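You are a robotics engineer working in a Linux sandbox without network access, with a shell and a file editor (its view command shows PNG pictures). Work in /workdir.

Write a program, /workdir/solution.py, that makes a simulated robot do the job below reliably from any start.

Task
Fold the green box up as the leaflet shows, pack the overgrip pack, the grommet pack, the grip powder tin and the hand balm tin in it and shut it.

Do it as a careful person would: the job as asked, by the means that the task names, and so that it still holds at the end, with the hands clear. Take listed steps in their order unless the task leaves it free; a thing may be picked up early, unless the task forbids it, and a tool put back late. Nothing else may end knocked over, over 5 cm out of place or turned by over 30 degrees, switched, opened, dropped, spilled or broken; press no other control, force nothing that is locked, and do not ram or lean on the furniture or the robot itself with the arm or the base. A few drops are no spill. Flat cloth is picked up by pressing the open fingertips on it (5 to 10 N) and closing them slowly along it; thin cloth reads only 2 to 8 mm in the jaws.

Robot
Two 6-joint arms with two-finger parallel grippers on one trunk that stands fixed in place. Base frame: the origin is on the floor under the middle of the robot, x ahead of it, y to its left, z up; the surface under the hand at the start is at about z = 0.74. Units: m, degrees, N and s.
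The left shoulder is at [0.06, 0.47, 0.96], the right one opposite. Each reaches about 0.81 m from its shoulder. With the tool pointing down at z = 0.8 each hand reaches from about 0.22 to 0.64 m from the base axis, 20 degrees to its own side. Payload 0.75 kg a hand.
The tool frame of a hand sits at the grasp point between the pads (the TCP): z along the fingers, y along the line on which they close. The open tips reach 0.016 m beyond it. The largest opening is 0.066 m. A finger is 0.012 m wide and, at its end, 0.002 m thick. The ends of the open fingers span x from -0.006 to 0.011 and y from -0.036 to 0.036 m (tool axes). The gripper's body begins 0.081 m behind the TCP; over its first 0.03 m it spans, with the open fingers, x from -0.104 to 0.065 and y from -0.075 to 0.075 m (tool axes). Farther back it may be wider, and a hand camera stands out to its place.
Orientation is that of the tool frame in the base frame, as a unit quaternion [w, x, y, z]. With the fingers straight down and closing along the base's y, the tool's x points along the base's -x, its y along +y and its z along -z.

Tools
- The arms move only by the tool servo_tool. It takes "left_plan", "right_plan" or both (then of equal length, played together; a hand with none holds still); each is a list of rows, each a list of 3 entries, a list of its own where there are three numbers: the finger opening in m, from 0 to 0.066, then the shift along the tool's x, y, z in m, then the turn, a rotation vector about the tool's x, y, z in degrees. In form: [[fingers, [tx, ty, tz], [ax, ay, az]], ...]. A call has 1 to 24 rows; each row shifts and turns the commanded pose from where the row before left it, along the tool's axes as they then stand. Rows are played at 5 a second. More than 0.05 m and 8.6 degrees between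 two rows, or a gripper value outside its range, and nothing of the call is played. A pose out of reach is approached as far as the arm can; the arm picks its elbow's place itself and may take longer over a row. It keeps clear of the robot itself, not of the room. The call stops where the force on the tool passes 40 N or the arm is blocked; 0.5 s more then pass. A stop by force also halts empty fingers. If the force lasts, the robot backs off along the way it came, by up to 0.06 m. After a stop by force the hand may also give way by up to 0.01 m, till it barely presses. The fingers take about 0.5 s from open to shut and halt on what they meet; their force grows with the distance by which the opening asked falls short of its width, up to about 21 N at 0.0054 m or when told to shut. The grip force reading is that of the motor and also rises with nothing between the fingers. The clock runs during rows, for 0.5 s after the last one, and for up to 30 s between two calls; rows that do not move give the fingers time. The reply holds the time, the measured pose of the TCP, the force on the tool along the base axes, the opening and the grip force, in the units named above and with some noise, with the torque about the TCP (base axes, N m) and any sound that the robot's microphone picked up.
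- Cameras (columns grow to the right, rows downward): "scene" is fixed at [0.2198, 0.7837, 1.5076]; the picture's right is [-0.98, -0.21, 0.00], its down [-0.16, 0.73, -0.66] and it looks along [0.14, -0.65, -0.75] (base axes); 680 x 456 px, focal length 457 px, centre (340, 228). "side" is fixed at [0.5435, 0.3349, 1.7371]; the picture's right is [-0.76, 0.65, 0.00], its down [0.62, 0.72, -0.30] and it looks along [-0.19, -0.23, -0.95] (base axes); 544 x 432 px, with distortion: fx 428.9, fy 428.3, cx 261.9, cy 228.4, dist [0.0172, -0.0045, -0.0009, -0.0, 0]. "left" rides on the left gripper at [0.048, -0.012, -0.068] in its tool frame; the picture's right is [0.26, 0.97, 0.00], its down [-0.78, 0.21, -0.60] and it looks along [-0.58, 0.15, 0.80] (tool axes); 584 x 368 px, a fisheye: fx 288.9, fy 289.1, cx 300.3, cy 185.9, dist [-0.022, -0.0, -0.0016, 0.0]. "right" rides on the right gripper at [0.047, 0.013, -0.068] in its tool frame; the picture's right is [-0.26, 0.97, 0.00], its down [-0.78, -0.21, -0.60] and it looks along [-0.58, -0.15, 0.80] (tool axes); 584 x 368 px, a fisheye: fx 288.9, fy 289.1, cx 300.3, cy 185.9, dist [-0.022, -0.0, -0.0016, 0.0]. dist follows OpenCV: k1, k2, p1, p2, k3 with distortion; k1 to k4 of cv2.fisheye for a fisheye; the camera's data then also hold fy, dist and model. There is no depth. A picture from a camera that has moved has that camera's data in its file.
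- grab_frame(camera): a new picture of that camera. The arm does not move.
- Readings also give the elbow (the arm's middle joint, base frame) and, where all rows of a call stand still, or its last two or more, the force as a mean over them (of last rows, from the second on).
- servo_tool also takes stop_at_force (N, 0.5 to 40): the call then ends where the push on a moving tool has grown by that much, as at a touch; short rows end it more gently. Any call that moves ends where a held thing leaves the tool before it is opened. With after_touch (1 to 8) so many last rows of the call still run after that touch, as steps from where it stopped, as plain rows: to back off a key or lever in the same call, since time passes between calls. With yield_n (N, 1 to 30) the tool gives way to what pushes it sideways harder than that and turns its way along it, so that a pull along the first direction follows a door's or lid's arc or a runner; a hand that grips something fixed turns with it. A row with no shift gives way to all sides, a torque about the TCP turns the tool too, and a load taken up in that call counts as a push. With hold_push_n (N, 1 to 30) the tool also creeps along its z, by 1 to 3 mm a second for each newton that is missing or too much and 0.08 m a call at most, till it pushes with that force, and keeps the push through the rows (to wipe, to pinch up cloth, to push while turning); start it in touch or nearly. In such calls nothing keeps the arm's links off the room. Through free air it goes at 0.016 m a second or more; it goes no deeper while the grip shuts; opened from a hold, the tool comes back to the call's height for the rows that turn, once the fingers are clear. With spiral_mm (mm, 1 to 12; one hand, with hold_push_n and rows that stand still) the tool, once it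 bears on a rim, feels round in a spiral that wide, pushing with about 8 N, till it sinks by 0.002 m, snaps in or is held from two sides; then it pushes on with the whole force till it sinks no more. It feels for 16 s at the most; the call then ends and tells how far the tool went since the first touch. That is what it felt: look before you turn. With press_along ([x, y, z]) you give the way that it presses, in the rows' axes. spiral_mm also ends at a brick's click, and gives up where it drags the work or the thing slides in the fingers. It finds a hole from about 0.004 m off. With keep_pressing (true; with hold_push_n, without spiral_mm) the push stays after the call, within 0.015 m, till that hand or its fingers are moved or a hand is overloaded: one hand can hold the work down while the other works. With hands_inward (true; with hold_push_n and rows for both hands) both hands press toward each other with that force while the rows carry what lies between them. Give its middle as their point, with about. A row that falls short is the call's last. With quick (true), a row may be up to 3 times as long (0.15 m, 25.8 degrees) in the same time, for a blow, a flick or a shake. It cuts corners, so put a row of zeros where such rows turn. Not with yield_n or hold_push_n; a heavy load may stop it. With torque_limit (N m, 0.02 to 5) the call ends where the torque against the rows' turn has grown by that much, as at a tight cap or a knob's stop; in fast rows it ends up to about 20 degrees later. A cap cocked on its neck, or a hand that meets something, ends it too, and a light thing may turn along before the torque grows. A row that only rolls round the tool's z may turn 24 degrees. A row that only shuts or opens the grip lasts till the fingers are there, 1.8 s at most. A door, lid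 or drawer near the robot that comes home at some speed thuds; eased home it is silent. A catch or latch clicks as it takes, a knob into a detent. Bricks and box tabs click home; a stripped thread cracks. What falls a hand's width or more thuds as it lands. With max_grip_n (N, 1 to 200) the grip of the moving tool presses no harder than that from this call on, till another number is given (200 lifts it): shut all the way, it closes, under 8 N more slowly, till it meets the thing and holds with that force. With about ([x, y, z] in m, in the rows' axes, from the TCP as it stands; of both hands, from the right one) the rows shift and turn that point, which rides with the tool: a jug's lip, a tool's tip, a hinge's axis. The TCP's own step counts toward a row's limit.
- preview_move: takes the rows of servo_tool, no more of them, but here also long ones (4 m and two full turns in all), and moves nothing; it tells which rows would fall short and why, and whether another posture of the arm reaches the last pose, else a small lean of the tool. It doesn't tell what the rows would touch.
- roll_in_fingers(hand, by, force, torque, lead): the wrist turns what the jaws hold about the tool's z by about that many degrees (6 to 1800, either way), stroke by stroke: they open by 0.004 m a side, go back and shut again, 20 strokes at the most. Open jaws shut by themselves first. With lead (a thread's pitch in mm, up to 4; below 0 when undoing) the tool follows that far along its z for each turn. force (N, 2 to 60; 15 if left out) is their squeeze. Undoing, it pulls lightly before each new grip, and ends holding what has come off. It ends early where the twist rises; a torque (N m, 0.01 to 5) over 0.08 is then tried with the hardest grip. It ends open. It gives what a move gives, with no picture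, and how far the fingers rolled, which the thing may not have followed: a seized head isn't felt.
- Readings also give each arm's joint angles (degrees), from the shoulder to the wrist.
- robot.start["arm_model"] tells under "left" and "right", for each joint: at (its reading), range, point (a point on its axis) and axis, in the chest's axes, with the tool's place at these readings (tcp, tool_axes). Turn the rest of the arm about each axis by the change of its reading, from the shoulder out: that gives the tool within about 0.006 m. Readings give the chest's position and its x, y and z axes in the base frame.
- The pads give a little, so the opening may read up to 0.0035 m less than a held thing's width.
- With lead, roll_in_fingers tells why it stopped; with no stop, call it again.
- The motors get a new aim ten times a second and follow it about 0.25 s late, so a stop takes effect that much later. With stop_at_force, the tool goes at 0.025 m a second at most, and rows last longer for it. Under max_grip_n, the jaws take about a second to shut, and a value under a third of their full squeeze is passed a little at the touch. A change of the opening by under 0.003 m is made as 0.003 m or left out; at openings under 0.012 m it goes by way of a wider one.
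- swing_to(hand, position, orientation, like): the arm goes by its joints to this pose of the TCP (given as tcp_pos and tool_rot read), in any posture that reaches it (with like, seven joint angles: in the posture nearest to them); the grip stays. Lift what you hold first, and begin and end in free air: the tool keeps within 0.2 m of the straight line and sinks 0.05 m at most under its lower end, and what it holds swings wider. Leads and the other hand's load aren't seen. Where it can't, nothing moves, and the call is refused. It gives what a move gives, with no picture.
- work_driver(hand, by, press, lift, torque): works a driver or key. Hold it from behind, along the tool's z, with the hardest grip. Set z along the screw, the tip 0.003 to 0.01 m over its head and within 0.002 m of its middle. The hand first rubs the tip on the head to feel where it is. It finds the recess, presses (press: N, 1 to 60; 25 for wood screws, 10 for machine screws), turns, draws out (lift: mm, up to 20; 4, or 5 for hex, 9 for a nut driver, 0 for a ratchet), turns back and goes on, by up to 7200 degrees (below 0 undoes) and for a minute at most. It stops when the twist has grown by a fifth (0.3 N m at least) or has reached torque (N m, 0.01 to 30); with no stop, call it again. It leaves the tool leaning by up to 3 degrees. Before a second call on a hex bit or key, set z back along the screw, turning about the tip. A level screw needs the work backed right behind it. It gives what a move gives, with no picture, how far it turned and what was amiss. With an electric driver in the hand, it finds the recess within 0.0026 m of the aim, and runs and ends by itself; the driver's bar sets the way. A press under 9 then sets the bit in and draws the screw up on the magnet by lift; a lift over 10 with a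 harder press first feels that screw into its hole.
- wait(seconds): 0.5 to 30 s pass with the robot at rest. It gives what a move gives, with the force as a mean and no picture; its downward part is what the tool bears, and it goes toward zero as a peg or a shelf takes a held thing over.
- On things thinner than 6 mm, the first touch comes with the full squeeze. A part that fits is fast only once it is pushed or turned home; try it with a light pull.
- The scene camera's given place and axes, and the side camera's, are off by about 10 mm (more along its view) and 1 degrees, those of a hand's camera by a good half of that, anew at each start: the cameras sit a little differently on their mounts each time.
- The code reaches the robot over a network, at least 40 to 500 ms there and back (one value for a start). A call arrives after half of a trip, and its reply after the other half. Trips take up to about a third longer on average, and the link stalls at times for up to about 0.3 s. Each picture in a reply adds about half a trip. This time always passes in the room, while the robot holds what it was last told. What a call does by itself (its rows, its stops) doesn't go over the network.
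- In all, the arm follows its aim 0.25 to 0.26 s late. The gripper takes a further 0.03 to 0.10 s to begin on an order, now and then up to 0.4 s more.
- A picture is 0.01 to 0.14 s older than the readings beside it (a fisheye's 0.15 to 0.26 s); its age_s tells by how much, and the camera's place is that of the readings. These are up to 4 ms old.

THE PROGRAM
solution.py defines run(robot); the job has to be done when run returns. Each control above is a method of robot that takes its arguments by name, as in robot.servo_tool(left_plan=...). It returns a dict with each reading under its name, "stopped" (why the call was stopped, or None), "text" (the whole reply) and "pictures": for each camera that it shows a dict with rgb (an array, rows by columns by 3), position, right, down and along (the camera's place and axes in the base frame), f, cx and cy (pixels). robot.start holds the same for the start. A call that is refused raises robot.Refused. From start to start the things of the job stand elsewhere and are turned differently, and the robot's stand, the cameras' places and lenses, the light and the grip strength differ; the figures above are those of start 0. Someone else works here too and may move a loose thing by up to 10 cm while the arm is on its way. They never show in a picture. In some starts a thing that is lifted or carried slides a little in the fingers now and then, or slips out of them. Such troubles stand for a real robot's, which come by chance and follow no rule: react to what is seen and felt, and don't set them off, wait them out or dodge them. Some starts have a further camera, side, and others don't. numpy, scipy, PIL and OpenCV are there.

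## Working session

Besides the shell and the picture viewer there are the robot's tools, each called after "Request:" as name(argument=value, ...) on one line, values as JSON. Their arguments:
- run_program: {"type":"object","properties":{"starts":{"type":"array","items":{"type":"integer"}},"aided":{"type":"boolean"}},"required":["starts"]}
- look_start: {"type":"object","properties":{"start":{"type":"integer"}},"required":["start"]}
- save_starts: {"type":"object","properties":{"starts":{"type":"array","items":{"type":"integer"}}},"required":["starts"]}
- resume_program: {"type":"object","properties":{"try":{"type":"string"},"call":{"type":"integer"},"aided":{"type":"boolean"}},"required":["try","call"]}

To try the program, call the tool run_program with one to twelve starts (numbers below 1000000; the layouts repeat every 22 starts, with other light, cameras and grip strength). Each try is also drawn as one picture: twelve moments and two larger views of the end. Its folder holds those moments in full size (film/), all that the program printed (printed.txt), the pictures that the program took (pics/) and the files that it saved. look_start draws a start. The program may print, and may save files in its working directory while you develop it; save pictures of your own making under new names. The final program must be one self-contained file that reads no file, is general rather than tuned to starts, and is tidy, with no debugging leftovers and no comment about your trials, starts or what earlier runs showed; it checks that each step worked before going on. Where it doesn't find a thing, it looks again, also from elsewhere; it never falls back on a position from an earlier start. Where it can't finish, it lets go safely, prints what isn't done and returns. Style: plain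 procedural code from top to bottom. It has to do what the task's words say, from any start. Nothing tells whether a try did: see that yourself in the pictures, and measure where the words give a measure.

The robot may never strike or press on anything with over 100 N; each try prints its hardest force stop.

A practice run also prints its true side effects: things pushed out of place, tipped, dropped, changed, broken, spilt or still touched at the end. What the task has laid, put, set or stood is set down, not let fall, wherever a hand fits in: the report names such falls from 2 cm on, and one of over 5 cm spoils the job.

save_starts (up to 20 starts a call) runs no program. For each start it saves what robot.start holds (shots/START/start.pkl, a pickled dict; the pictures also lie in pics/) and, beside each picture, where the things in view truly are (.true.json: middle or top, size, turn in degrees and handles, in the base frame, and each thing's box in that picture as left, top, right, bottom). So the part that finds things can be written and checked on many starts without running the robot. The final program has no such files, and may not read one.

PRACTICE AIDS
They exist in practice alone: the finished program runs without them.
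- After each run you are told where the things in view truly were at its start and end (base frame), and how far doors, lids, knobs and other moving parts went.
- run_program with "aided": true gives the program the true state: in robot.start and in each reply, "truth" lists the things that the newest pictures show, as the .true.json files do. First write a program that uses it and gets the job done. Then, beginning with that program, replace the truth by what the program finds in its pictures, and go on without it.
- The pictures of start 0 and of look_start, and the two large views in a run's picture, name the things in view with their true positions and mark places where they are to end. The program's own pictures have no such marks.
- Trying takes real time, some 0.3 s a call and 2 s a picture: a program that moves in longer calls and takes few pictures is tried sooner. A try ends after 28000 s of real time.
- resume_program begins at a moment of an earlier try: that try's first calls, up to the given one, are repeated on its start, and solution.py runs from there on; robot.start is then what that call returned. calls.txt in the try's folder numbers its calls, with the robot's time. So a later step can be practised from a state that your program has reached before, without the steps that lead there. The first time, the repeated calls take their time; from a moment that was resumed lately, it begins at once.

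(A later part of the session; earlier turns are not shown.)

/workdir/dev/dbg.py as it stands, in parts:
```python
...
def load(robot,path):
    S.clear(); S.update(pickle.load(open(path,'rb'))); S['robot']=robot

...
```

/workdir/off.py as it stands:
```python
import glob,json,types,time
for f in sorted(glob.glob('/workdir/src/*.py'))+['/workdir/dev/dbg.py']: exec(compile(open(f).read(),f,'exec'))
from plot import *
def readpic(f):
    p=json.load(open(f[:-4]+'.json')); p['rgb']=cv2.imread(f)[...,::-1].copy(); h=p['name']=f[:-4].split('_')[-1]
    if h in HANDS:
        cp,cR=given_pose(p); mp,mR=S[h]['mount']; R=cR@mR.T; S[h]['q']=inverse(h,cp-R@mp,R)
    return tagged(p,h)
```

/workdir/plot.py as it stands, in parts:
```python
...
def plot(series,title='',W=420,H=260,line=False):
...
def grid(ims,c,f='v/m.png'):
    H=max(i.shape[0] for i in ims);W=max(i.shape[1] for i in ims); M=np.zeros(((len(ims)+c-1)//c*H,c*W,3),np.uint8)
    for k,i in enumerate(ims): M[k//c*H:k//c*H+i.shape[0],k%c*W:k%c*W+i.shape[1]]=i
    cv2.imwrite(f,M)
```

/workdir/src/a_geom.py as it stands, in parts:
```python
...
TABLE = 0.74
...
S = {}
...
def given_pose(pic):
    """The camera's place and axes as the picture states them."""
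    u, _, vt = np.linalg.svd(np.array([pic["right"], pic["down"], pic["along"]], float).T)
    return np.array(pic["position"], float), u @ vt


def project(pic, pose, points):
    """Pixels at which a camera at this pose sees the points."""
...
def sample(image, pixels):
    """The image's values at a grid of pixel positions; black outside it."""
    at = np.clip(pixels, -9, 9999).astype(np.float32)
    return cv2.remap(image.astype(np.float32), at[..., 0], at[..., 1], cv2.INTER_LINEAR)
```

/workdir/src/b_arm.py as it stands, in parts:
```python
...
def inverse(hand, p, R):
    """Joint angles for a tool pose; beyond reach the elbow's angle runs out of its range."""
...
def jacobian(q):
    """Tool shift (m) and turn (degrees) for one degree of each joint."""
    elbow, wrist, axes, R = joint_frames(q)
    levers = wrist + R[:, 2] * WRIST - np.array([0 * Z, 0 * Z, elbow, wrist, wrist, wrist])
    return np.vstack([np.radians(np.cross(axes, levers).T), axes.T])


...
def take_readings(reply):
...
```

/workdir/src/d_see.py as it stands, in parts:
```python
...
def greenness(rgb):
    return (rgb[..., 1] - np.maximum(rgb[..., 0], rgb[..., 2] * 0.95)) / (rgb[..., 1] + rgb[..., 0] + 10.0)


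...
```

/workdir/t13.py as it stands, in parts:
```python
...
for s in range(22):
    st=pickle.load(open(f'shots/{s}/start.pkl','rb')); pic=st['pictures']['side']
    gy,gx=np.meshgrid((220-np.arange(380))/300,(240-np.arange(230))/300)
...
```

View /workdir/start0/pics/000_scene.png

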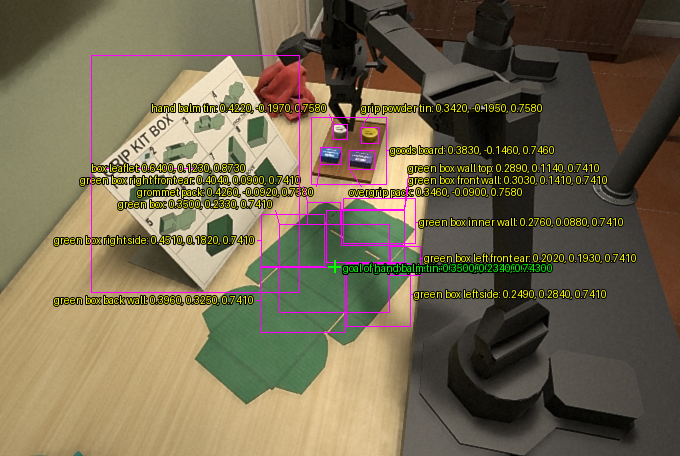

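View /workdir/start0/pics/000_side.png

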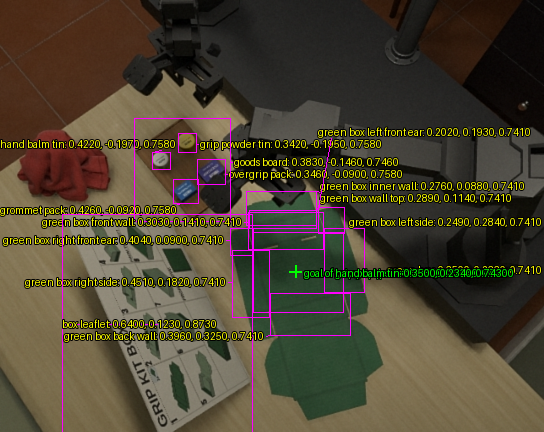

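```bash
cd /workdir && for r in 010 011 012 013 014 015 016; do echo "== $r"; sed 's/  */ /g;s/====*//' runs/${r}_start1/printed.txt | sed 's/box \[[^]]*\] [-0-9.]* [-0-9.]* //; s/| tip.*//' | cut -c1-70 | tr '\n' ';' | cut -c1-1300; echo; done
```

```text
== 010
[61] press: | ;[66] in [139.4 15.4 0.6]: | ;[67] up 5 [139. 15.5 4.4]: | RS=4 | ;[69] up 10 [138.5 15.8 8. ]: | RS=8 | ;[70] up 15 [131.7 14.1 11.4]: | | ;[72] up 20 [128.6 12.7 13.2]: | | ;[73] released: | | ;;

== 011
[61] press: | ;[66] in [139.8 10.4 0.8]: | ;2 2:0.3/1.0 4:1.6/2.0 6:3.4/3.8 8:4.8/5.0 10:6.6/7.4 12:0.2/9.5;[74] released: | | ;[79] in [137.4 11.9 0.9]: | RS=0 ;11 2:2.0/2.4 4:3.7/4.0 6:4.1/4.2 8:4.8/5.1 10:6.3/6.4 12:7.8/7.7 14:11;[102] released: | RS=3 | ;[114] in [108. 134.5 1.3]: | RS=3 ;4:0.6/3.4 8:4.1/3.4 12:8.4/3.4 16:12.7/3.4 20:16.6/2.9 24:23.1/2.0 28:;[134] released: | RS=4 RBE=31 | ;[154] waited: | RS=4 RBE=31 | ;;

== 012
[69] in [118.9 132.3 1.3]: | | ;[73] up: | RBE=70 | ;[74] released: | RBE=32 | ;[81] under [136.9 87.4 3.8]: | RS=2 RBE=32 | ;[86] lifted: | RS=26 RBE=69 | ;[90] back: | RS=7 RBE=36 | ;saved s2 call 50 t 89.5;70 60.1 -> 28.5 28.5 25;90 80.3 -> 39.7 39.7 30;90 79.9 -> 46.8 46.8 30;110 93.3 -> 50.5 50.5 50;130 96.5 -> 53.6 53.6 50;145 97.5 -> 59.5 58.8 65;160 97.2 -> 67.6 66.7 80;[217] waited: | F=1 RS=65 LFE=1 RBE=35 | ;;

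== 013
105 0 8.5 8.5 -> 8.5 8.5;105 0 8.5 8.5 -> 8.5 8.5;105 0 8.5 8.5 -> 8.5 8.5;105 0 8.5 8.5 -> 8.5 8.5;105 5 8.5 8.5 -> 8.5 8.5;105 10 8.5 8.5 -> 8.5 8.5;105 30 8.5 8.5 -> 8.5 8.5;105 60 8.5 8.5 -> 8.5 8.5;105 120 8.5 8.4 -> 8.4 8.4;120 0 8.4 8.4 -> 8.4 8.4;120 30 8.4 8.4 -> 8.4 8.4;120 120 8.4 8.4 -> 8.4 8.4;[619] waited: | RS=8 RBE=36 | ;[650] waited: | RS=8 RBE=36 | ;;

== 014
[92] a: | RS=56 RBE=36 | ;[94] b: | RS=56 RBE=36 | ;saved s3 call 52 t 93.8;105 0 89.9 89.9 -> 46.2 45.8 6;105 0 93.2 93.2 -> 48.5 48.5 6;105 0 93.2 93.2 -> 50.5 50.5 6;105 10 93.2 93.2 -> 54.1 54.1 17;105 30 93.2 93.2 -> 54.2 54.2 37;105 30 93.2 93.2 -> 54.2 54.2 37;120 0 95.2 95.2 -> 54.7 54.7 7;120 30 94.7 95.4 -> 55.5 55.5 38;55.5;;

== 015
[[-1.1 1.4 -0.4 0. 0.2 26.5]; [ 1. -0.4 -1.9 0. -0.3 26.5]; [-0.1 -0.6 -1.5 0. -0.1 26.5]; [ 0.6 1.6 -0.7 0. 0.1 26.5]; [-0.3 0.9 -1.5 0. 1.3 26.5]];slide 0 [ 13.1 -11.3 -5.9 0.5 12.2 -12.4 -6.6 -0.8];slide 4 [ 12.1 -10. -4.4 -0.9 11.5 -10.3 -4.4 1. ];slide 8 [14.1 -9.7 -1.7 2.4 11.8 -9.1 -1.7 1.3];[156] slid: | RS=26 RBE=36 | ;[168] drag 0 [12.3 9.7 -7.6 -1.1 12.2 10.1 -7.7 -0.7]: | RS=26 RBE=36 ;[180] drag 6 [10.6 6.8 -4.4 1.6 10.8 7.2 -3.7 0.9]: | RS=26 RBE=36 | ;[192] drag 15 [14.5 8.3 2.8 2.8 12.7 6. 3.7 3.9]: | RS=26 RBE=36 | ;;

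== 016
[[ 0.31 2.01 2.16 1.31 1.94 1.17]; [ 0.99 0.65 0.6 0.65 0.52 0.59]; [56. 67.7 74.1 81.3 85.1 92.5 ]] [ 1.6 0.24 51.2 ];[134] rest: | RS=51 RBE=36 | ;[151] grip 4.2: | RS=84 RBE=36 ;[[ 0.77 1.28 1.35 0.44 0.04 0.38]; [ 0.07 -0.02 0.01 -0.28 -0.43 -0.39]];[161] pulled: | RS=88 RBE=36 ;[175] grip 14.1: | RS=85 RBE=36 ;[[ 1.17 1.23 0.89 -0.92 -2.12 -2.69]; [-0. -0.05 -0.09 -0.65 -1.09 -1.39]];[185] pulled: | RS=85 RBE=36 ;;
```

```bash
cd /workdir && cat plot.py | head -30; python -c "
import pickle
L=pickle.load(open('layouts.pkl','rb'))
print(type(L),len(L))
l=L[2]
for k,v in (l.items() if isinstance(l,dict) else enumerate(l)):
    if 'green box ' not in str(k) or 'flap' in str(k): print(k,v)
"; ls v | head -30
```

```text
import cv2,numpy as np
COL=[(255,0,0),(0,0,255),(0,160,0),(0,0,0),(200,0,200),(0,160,200)]
def plot(series,title='',W=420,H=260,line=False):
    im=np.full((H,W,3),255,np.uint8); xs=np.concatenate([np.ravel(s[0]) for s in series]); ys=np.concatenate([np.ravel(s[1]) for s in series])
    x0,x1,y0,y1=xs.min(),xs.max()+1e-9,ys.min(),ys.max()+1e-9
    f=lambda x,y:(int(40+(x-x0)/(x1-x0)*(W-50)),int(H-20-(y-y0)/(y1-y0)*(H-40)))
    for t in np.linspace(0,1,5):
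        x=x0+t*(x1-x0);y=y0+t*(y1-y0); cv2.line(im,f(x,y0),f(x,y1),(225,)*3); cv2.line(im,f(x0,y),f(x1,y),(225,)*3)
        cv2.putText(im,'%.3g'%x,(f(x,y0)[0]-20,H-5),0,0.35,0); cv2.putText(im,'%.3g'%y,(0,f(x0,y)[1]),0,0.35,0)
    for s,c in zip(series,COL*9):
        pts=[f(x,y) for x,y in zip(*s)]
        for p in pts: cv2.circle(im,p,2,c,-1)
        if line and pts: cv2.polylines(im,[np.array(pts)],False,c)
    cv2.putText(im,title,(50,13),0,0.45,0); return im
def grid(ims,c,f='v/m.png'):
    H=max(i.shape[0] for i in ims);W=max(i.shape[1] for i in ims); M=np.zeros(((len(ims)+c-1)//c*H,c*W,3),np.uint8)
    for k,i in enumerate(ims): M[k//c*H:k//c*H+i.shape[0],k%c*W:k%c*W+i.shape[1]]=i
    cv2.imwrite(f,M)
<class 'dict'> 24
green box {'name': 'green box', 'centre': [0.409, 0.314, 0.741], 'size': [0.173, 0.153, 0.003], 'yaw': 8.0, 'tilt': 0, 'foot_top_z': [0.74, 0.743], 'box': [265, 27, 390, 147]}
overgrip pack {'name': 'overgrip pack', 'centre': [0.39, -0.138, 0.758], 'size': [0.056, 0.04, 0.021], 'yaw': 153.0, 'tilt': 0, 'foot_top_z': [0.748, 0.769], 'box': [30, 23, 70, 82]}
grommet pack {'name': 'grommet pack', 'centre': [0.318, -0.102, 0.758], 'size': [0.047, 0.035, 0.02], 'yaw': 153.0, 'tilt': 0, 'foot_top_z': [0.748, 0.768], 'box': [42, -20, 87, 39]}
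grip powder tin {'name': 'grip powder tin', 'centre': [0.439, -0.045, 0.758], 'size': [0.044, 0.044, 0.02], 'yaw': 153.0, 'tilt': 0, 'foot_top_z': [0.748, 0.768], 'box': [73, 64, 106, 101]}
hand balm tin {'name': 'hand balm tin', 'centre': [0.367, -0.009, 0.758], 'size': [0.04, 0.04, 0.02], 'yaw': 153.0, 'tilt': 0, 'foot_top_z': [0.748, 0.768], 'box': [88, 19, 125, 57]}
goods board {'name': 'goods board', 'centre': [0.38, -0.072, 0.746], 'size': [0.15, 0.24, 0.012], 'yaw': 153.0, 'tilt': 0, 'foot_top_z': [0.74, 0.752], 'box': [6, -77, 190, 139]}
m.png
scene0.png
scene1.png
scene2.png
scene3.png
```

```bash
cd /workdir && ls shots/2 shots/2/pics && python -c "
import json,glob
for f in glob.glob('shots/2/pics/*.true.json'):
    T=json.load(open(f)); T=T if isinstance(T,list) else T.get('things',T)
    print(f,[t['name'] for t in T if 'green box ' not in t['name']])
T=json.load(open('shots/2/pics/000_scene.true.json'))
for t in T:
    if 'leaflet' in t['name'] or 'flap' in t['name'] or 'goal' in t['name'] or 'inner' in t['name']: print(t)
"
```

```text
shots/2:
pics
start.pkl

shots/2/pics:
000_left.json
000_left.png
000_left.true.json
000_right.json
000_right.png
000_right.true.json
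000_scene.json
000_scene.png
000_scene.true.json
000_side.json
000_side.png
000_side.true.json
shots/2/pics/000_side.true.json ['green box', 'overgrip pack', 'grommet pack', 'grip powder tin', 'hand balm tin', 'goods board']
shots/2/pics/000_scene.true.json ['green box', 'overgrip pack', 'grommet pack', 'grip powder tin', 'hand balm tin', 'goods board']
shots/2/pics/000_right.true.json ['green box', 'overgrip pack', 'grommet pack', 'grip powder tin', 'hand balm tin', 'goods board']
shots/2/pics/000_left.true.json ['green box', 'overgrip pack', 'grommet pack', 'grip powder tin', 'hand balm tin', 'goods board']Traceback (most recent call last):
  File "<string>", line 8, in <module>
    if 'leaflet' in t['name'] or 'flap' in t['name'] or 'goal' in t['name'] or 'inner' in t['name']: print(t)
                    ~^^^^^^^^
TypeError: string indices must be integers, not 'str'
```

```bash
cd /workdir && cat > t15.py <<'E'
from off import *
L=pickle.load(open('layouts.pkl','rb'))
ims=[]
cell=0.004
for s in range(22):
    st=pickle.load(open(f'shots/{s}/start.pkl','rb'))
    gy,gx=np.meshgrid(np.arange(0.75,-0.55,-cell),np.arange(0.85,0.0,-cell))
    best=None
    for n in('side','scene'):
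        if n in st['pictures']:
            p=st['pictures'][n]; im=sample(p['rgb'],project(p,given_pose(p),np.stack([gx,gy,0*gx+TABLE],-1)))
            sc=(greenness(im)>0.07)[(gx>0.2)&(gx<0.6)].sum()*(-p['along'][2])**0.3
            if best is None or sc>best[0]: best=(sc,im)
    im=np.ascontiguousarray(best[1][...,::-1]).astype(np.uint8)
    f=lambda x,y:(int((0.75-y)/cell),int((0.85-x)/cell))
    for r in(0.595,0.725): cv2.circle(im,f(0.06,-0.47),int(r/cell),(0,0,255),1)
    cv2.circle(im,f(0.06,0.47),int(0.595/cell),(255,0,0),1)
    cv2.putText(im,str(s),(5,20),0,0.7,(0,255,255),2)
    ims.append(im)
grid(ims,5)
E
python t15.py
```

```text
(no output)
```

View /workdir/v/m.png

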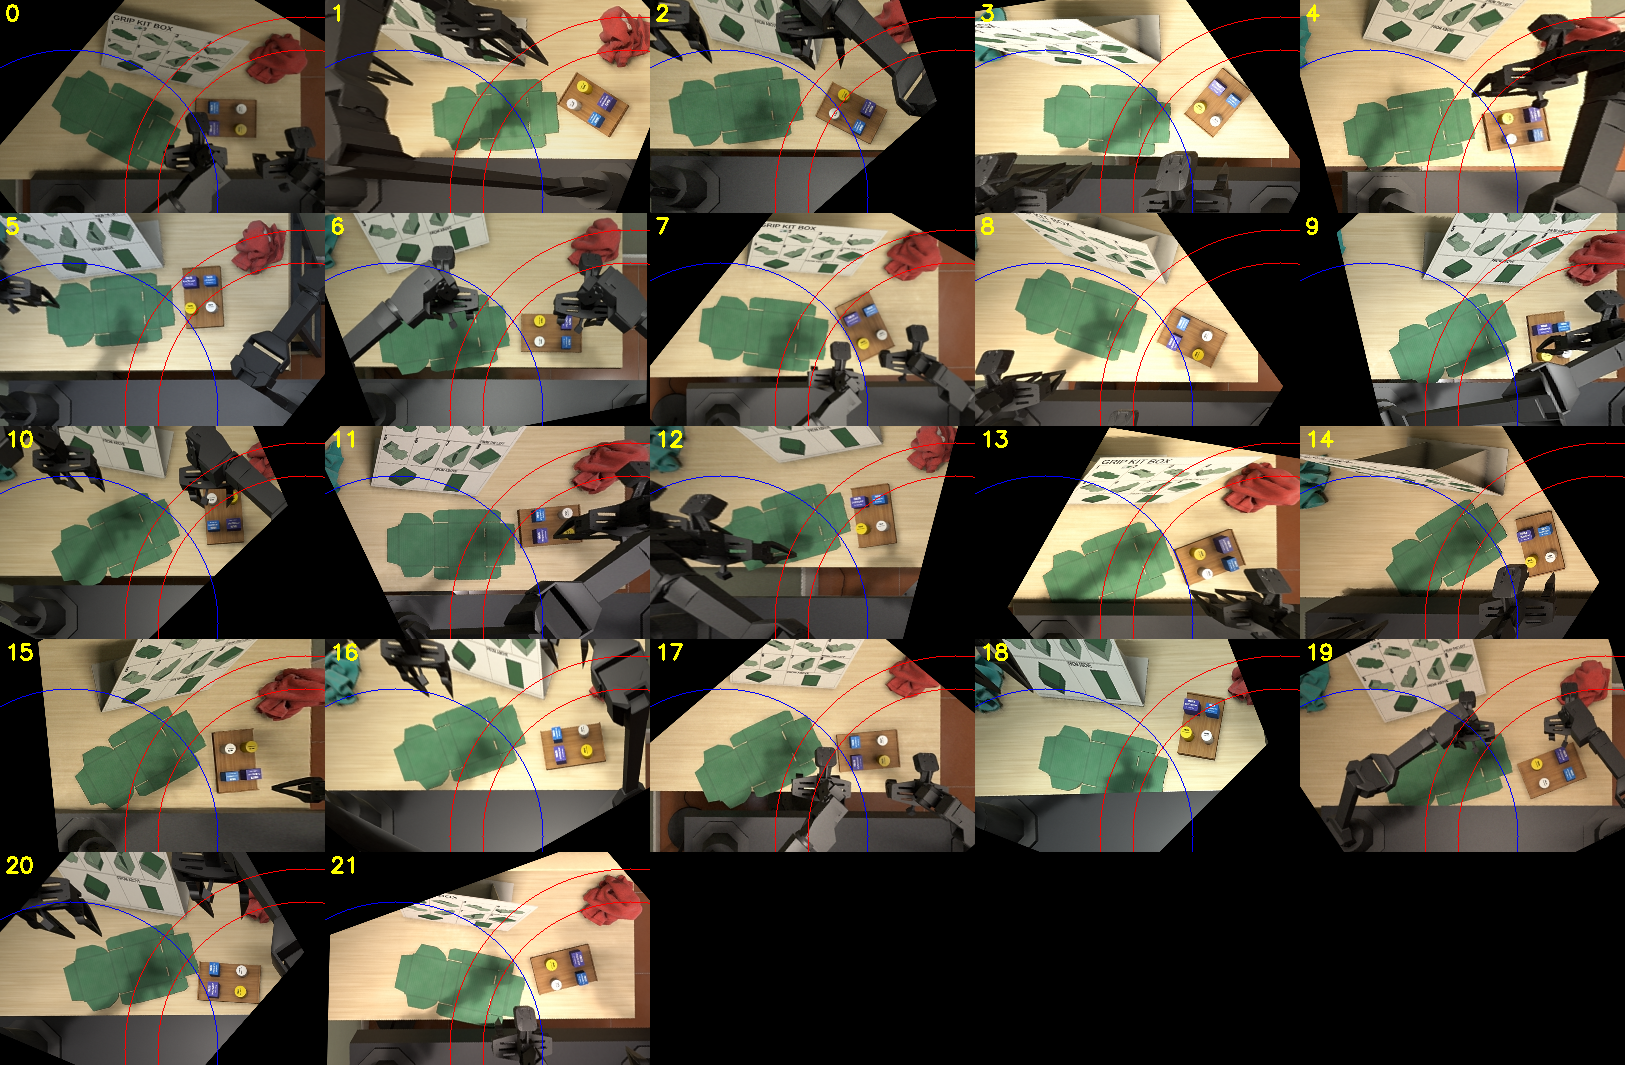

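```bash
cd /workdir && cat > t16.py <<'E'
from off import *
L=pickle.load(open('runs/019_start1/log.pkl','rb'))
load(None,'runs/006_start1/s1.pkl')
st=pickle.load(open('shots/1/start.pkl','rb'))
print([ (j['range']) for j in st['arm_model']['left']['joints']] if 'joints' in st['arm_model']['left'] else st['arm_model']['left'])
D=[];T=[];Q=[]
for r in L:
    take_readings(r); q=S['left']['q']; qc=inverse('left',*r['cmd']['left'])
    J=jacobian(q); tau=-(np.degrees(J[:3].T@r['left_contact_force'])+J[3:].T@r['left_torque'])
    D.append(qc-q);T.append(tau);Q.append(q)
D=np.array(D);T=np.array(T);Q=np.array(Q); print(len(D))
seg=[slice(1,14),slice(13,19),slice(18,31),slice(30,43),slice(42,67),slice(66,76)]
grid([plot([(D[s,j],T[s,j]) for s in seg],f'joint {j}: torque vs cmd-q',line=True) for j in range(6)]+[plot([(Q[s,j],T[s,j]) for s in seg[1:5]],f'joint {j}: torque vs q',line=True) for j in range(3)],3)
print(L[20]['text'])
E
python t16.py
```

```text
{'at': [56.71, 40.35, 0.0, 42.63, 0.03, 97.98, 56.51], 'range': [[-175.0, 175.0], [-104.0, 70.0], [0.0, 0.0], [2.0, 178.0], [-175.0, 175.0], [-105.0, 126.0], [-175.0, 175.0]], 'point': [[0.06, 0.47, -0.0481], [0.06, 0.47, 0.0], [0.06, 0.47, 0.0], [0.1915, 0.2697, 0.1901], [0.3005, 0.1038, 0.2145], [0.355, 0.0208, 0.2267], [0.354, 0.0223, 0.122]], 'axis': [[0.0, 0.0, -1.0], [0.8359, 0.5489, 0.0], [0.0, 0.0, 0.0], [0.8359, 0.5489, 0.0], [-0.5448, 0.8296, -0.1222], [0.8359, 0.5488, -0.0005], [0.0096, -0.0137, 0.9999]], 'slides': [False, False, False, False, False, False, False], 'tcp': [0.3531, 0.0236, 0.027], 'tool_axes': [[-1.0, 0.0026, 0.0088], [0.0027, 0.9999, 0.0137], [-0.0088, 0.0137, -0.9999]]}
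84
t: 95.3
left_tcp_pos: [0.4472, 0.4236, 0.7563]
left_tool_rot: [-0.011, 0.062, 0.998, 0.008]
left_contact_force: [-1.6, -5.8, 15.0]
left_mean force: [-1.77, -5.2, 14.56]
left_torque: [0.06, 0.38, -0.02]
left_opening: 0.0
left_finger_force: 25.7
left_joint angles: [7.2, 30.7, 0.0, 109.9, -1.2, 40.7, 1.1]
left_elbow: [0.2628, 0.4439, 1.1879]
right_tcp_pos: [0.3853, -0.0353, 0.7906]
right_tool_rot: [-0.204, 0.685, -0.662, -0.225]
right_contact_force: [-1.0, -1.1, 2.3]
right_mean force: [-1.53, -0.91, 1.8]
right_torque: [-0.03, -0.02, 0.02]
right_opening: 0.066
right_finger_force: 0.0
right_joint angles: [43.8, 39.6, 0.0, 92.1, 50.7, 34.8, -87.4]
right_elbow: [0.231, -0.306, 1.1531]
left joints allow a turn about the tool's z of: [170.0, -170.0]
chest position: [-0.0002, -0.0001, 0.9599]
chest axes: [[1.0, 0.0, 0.0003], [0.0, 1.0, 0.0003], [-0.0003, -0.0003, 1.0]]
```

View /workdir/v/m.png

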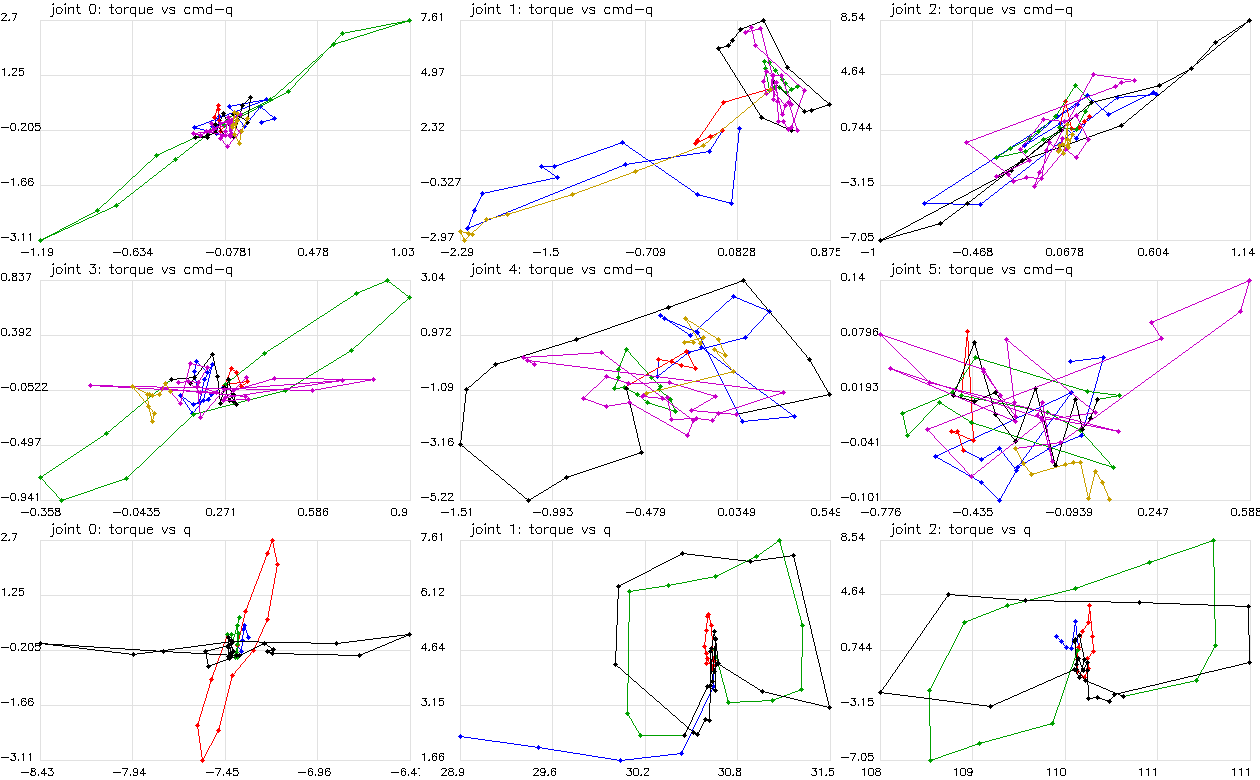

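```bash
cd /workdir && cat > t16.py <<'E'
from off import *
L=pickle.load(open('runs/019_start1/log.pkl','rb'))[1:76]
load(None,'runs/006_start1/s1.pkl')
np.set_printoptions(precision=2)
for mode in('pinv3','first3','w0.1','w0.3','w1'):
  A=[];b=[]
  for r in L:
    take_readings(r); q=S['left']['q']; qc=inverse('left',*r['cmd']['left'])
    J=jacobian(q); Jv=np.degrees(J[:3])
    if mode=='pinv3': M=np.linalg.pinv(Jv.T)
    elif mode=='first3': M=np.c_[np.linalg.inv(Jv[:,:3].T),np.zeros((3,3))]
    else:
        w=float(mode[1:]); JJ=np.vstack([Jv,J[3:]*w]); M=np.linalg.solve(JJ@JJ.T+0.01*np.diag([0,0,0,1,1,1]),JJ)[:3]
    A.append(np.c_[-M*(qc-q),np.eye(3)]); b.append(r.get('left_mean force',r['left_contact_force']))
  A=np.vstack(A);b=np.ravel(b); x=np.linalg.lstsq(A,b,rcond=None)[0]; res=(b-A@x).reshape(-1,3)
  print(mode,x,res.std(0), np.sqrt(np.diag(np.linalg.pinv(A.T@A)))[:6]*res.std())
E
python t16.py
```

```text
pinv3 [ 2.49  2.67  8.23  2.93  3.43  0.   -2.14  0.6   8.62] [3.38 0.62 2.96] [0.57 0.12 0.42 2.08 0.39 0.  ]
first3 [ 2.62  2.49  4.43  0.    0.    0.   -4.2   0.29 10.5 ] [3.48 0.81 4.26] [0.53 0.11 0.33  nan  nan 0.  ]
w0.1 [ 2.61  2.62  6.72  2.07  4.68 -0.02 -3.23  0.75  7.29] [3.09 0.56 2.04] [0.66 0.1  0.28 1.7  0.38 1.95]
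w0.3 [ 2.25  2.77  4.25  4.79  2.5   0.25 -5.71  1.19  7.86] [3.74 0.64 1.88] [0.69 0.1  0.22 3.33 0.28 0.89]
w1 [ 1.83  2.73  3.6  24.92  1.8   0.42 -6.29  1.48  7.82] [3.93 0.74 2.21] [0.59 0.1  0.21 9.3  0.23 0.6 ]/workdir/t16.py:16: RuntimeWarning: invalid value encountered in sqrt
  print(mode,x,res.std(0), np.sqrt(np.diag(np.linalg.pinv(A.T@A)))[:6]*res.std())
```

```bash
cd /workdir && python -c "
import pickle,json
T=json.load(open('shots/11/pics/000_scene.true.json'))
print(T.keys())
for t in T['things']:
    if 'green' in t['name'] and 'left' not in t['name']: print({k:v for k,v in t.items() if k!='box'})
S=pickle.load(open('runs/014_start1/s3.pkl','rb'))
for t in S['reply']['truth']:
    if t['name'] in('green box','green box right side','green box right back ear'): print(t)
"; python -c "
import os
for b in('osmesa','egl'):
    r=os.system(f'MUJOCO_GL={b} python -c \"import mujoco; m=mujoco.MjModel.from_xml_string(chr(60)+chr(109)+chr(117)+chr(106)+chr(111)+chr(99)+chr(111)+chr(47)+chr(62)); mujoco.Renderer(m)\" 2>&1 | tail -1')
"
```

```text
dict_keys(['time_s', 'things'])
{'name': 'green box', 'centre': [0.373, 0.183, 0.741], 'size': [0.173, 0.153, 0.003], 'yaw': 0.0, 'tilt': 0, 'foot_top_z': [0.74, 0.743]}
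{'name': 'green box inside', 'top': [0.373, 0.185, 0.743], 'size': [0.146, 0.116], 'yaw': 0.0}
{'name': 'green box inner wall', 'centre': [0.373, 0.021, 0.741], 'handles': [[0.373, 0.003, 0.741]], 'moves': 'turns', 'axis': [-1.0, 0.0, 0.0], 'pivot': [0.373, 0.047, 0.741], 'now': -0.0, 'shut_open': [90.0, 0.0]}
{'name': 'green box front wall', 'centre': [0.373, 0.08, 0.741], 'moves': 'turns', 'axis': [-1.0, 0.0, 0.0], 'pivot': [0.373, 0.107, 0.741], 'now': -0.0, 'shut_open': [90.0, 0.0]}
{'name': 'green box wall top', 'centre': [0.373, 0.05, 0.741], 'moves': 'turns', 'axis': [-1.0, 0.0, 0.0], 'pivot': [0.373, 0.054, 0.741], 'now': -0.0, 'shut_open': [90.0, 0.0]}
{'name': 'green box right front ear', 'centre': [0.486, 0.081, 0.741], 'handles': [[0.482, 0.058, 0.741]], 'moves': 'turns', 'axis': [-1.0, 0.0, 0.0], 'pivot': [0.487, 0.11, 0.741], 'now': -0.0, 'shut_open': [90.0, 0.0]}
{'name': 'green box right side', 'centre': [0.486, 0.183, 0.741], 'moves': 'turns', 'axis': [0.0, -1.0, 0.0], 'pivot': [0.46, 0.183, 0.741], 'now': -0.0, 'shut_open': [90.0, 0.0]}
{'name': 'green box back wall', 'centre': [0.373, 0.287, 0.741], 'moves': 'turns', 'axis': [1.0, 0.0, 0.0], 'pivot': [0.373, 0.26, 0.741], 'now': -0.0, 'shut_open': [90.0, 0.0]}
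{'name': 'green box', 'centre': [0.373, 0.03, 0.741], 'size': [0.173, 0.153, 0.003], 'yaw': 5.0, 'tilt': 0, 'foot_top_z': [0.74, 0.743]}
{'name': 'green box right side', 'centre': [0.474, 0.038, 0.764], 'moves': 'turns', 'axis': [0.08, -1.0, 0.0], 'pivot': [0.459, 0.037, 0.741], 'now': 56.0, 'shut_open': [90.0, 0.0]}
{'name': 'green box right back ear', 'centre': [0.451, 0.134, 0.773], 'handles': [[0.436, 0.151, 0.777]], 'moves': 'turns', 'axis': [0.56, 0.05, 0.83], 'pivot': [0.468, 0.111, 0.764], 'now': 36.1, 'shut_open': [90.0, 0.0]}
AttributeError: 'NoneType' object has no attribute 'glGetError'
AttributeError: 'NoneType' object has no attribute 'eglQueryString'
```

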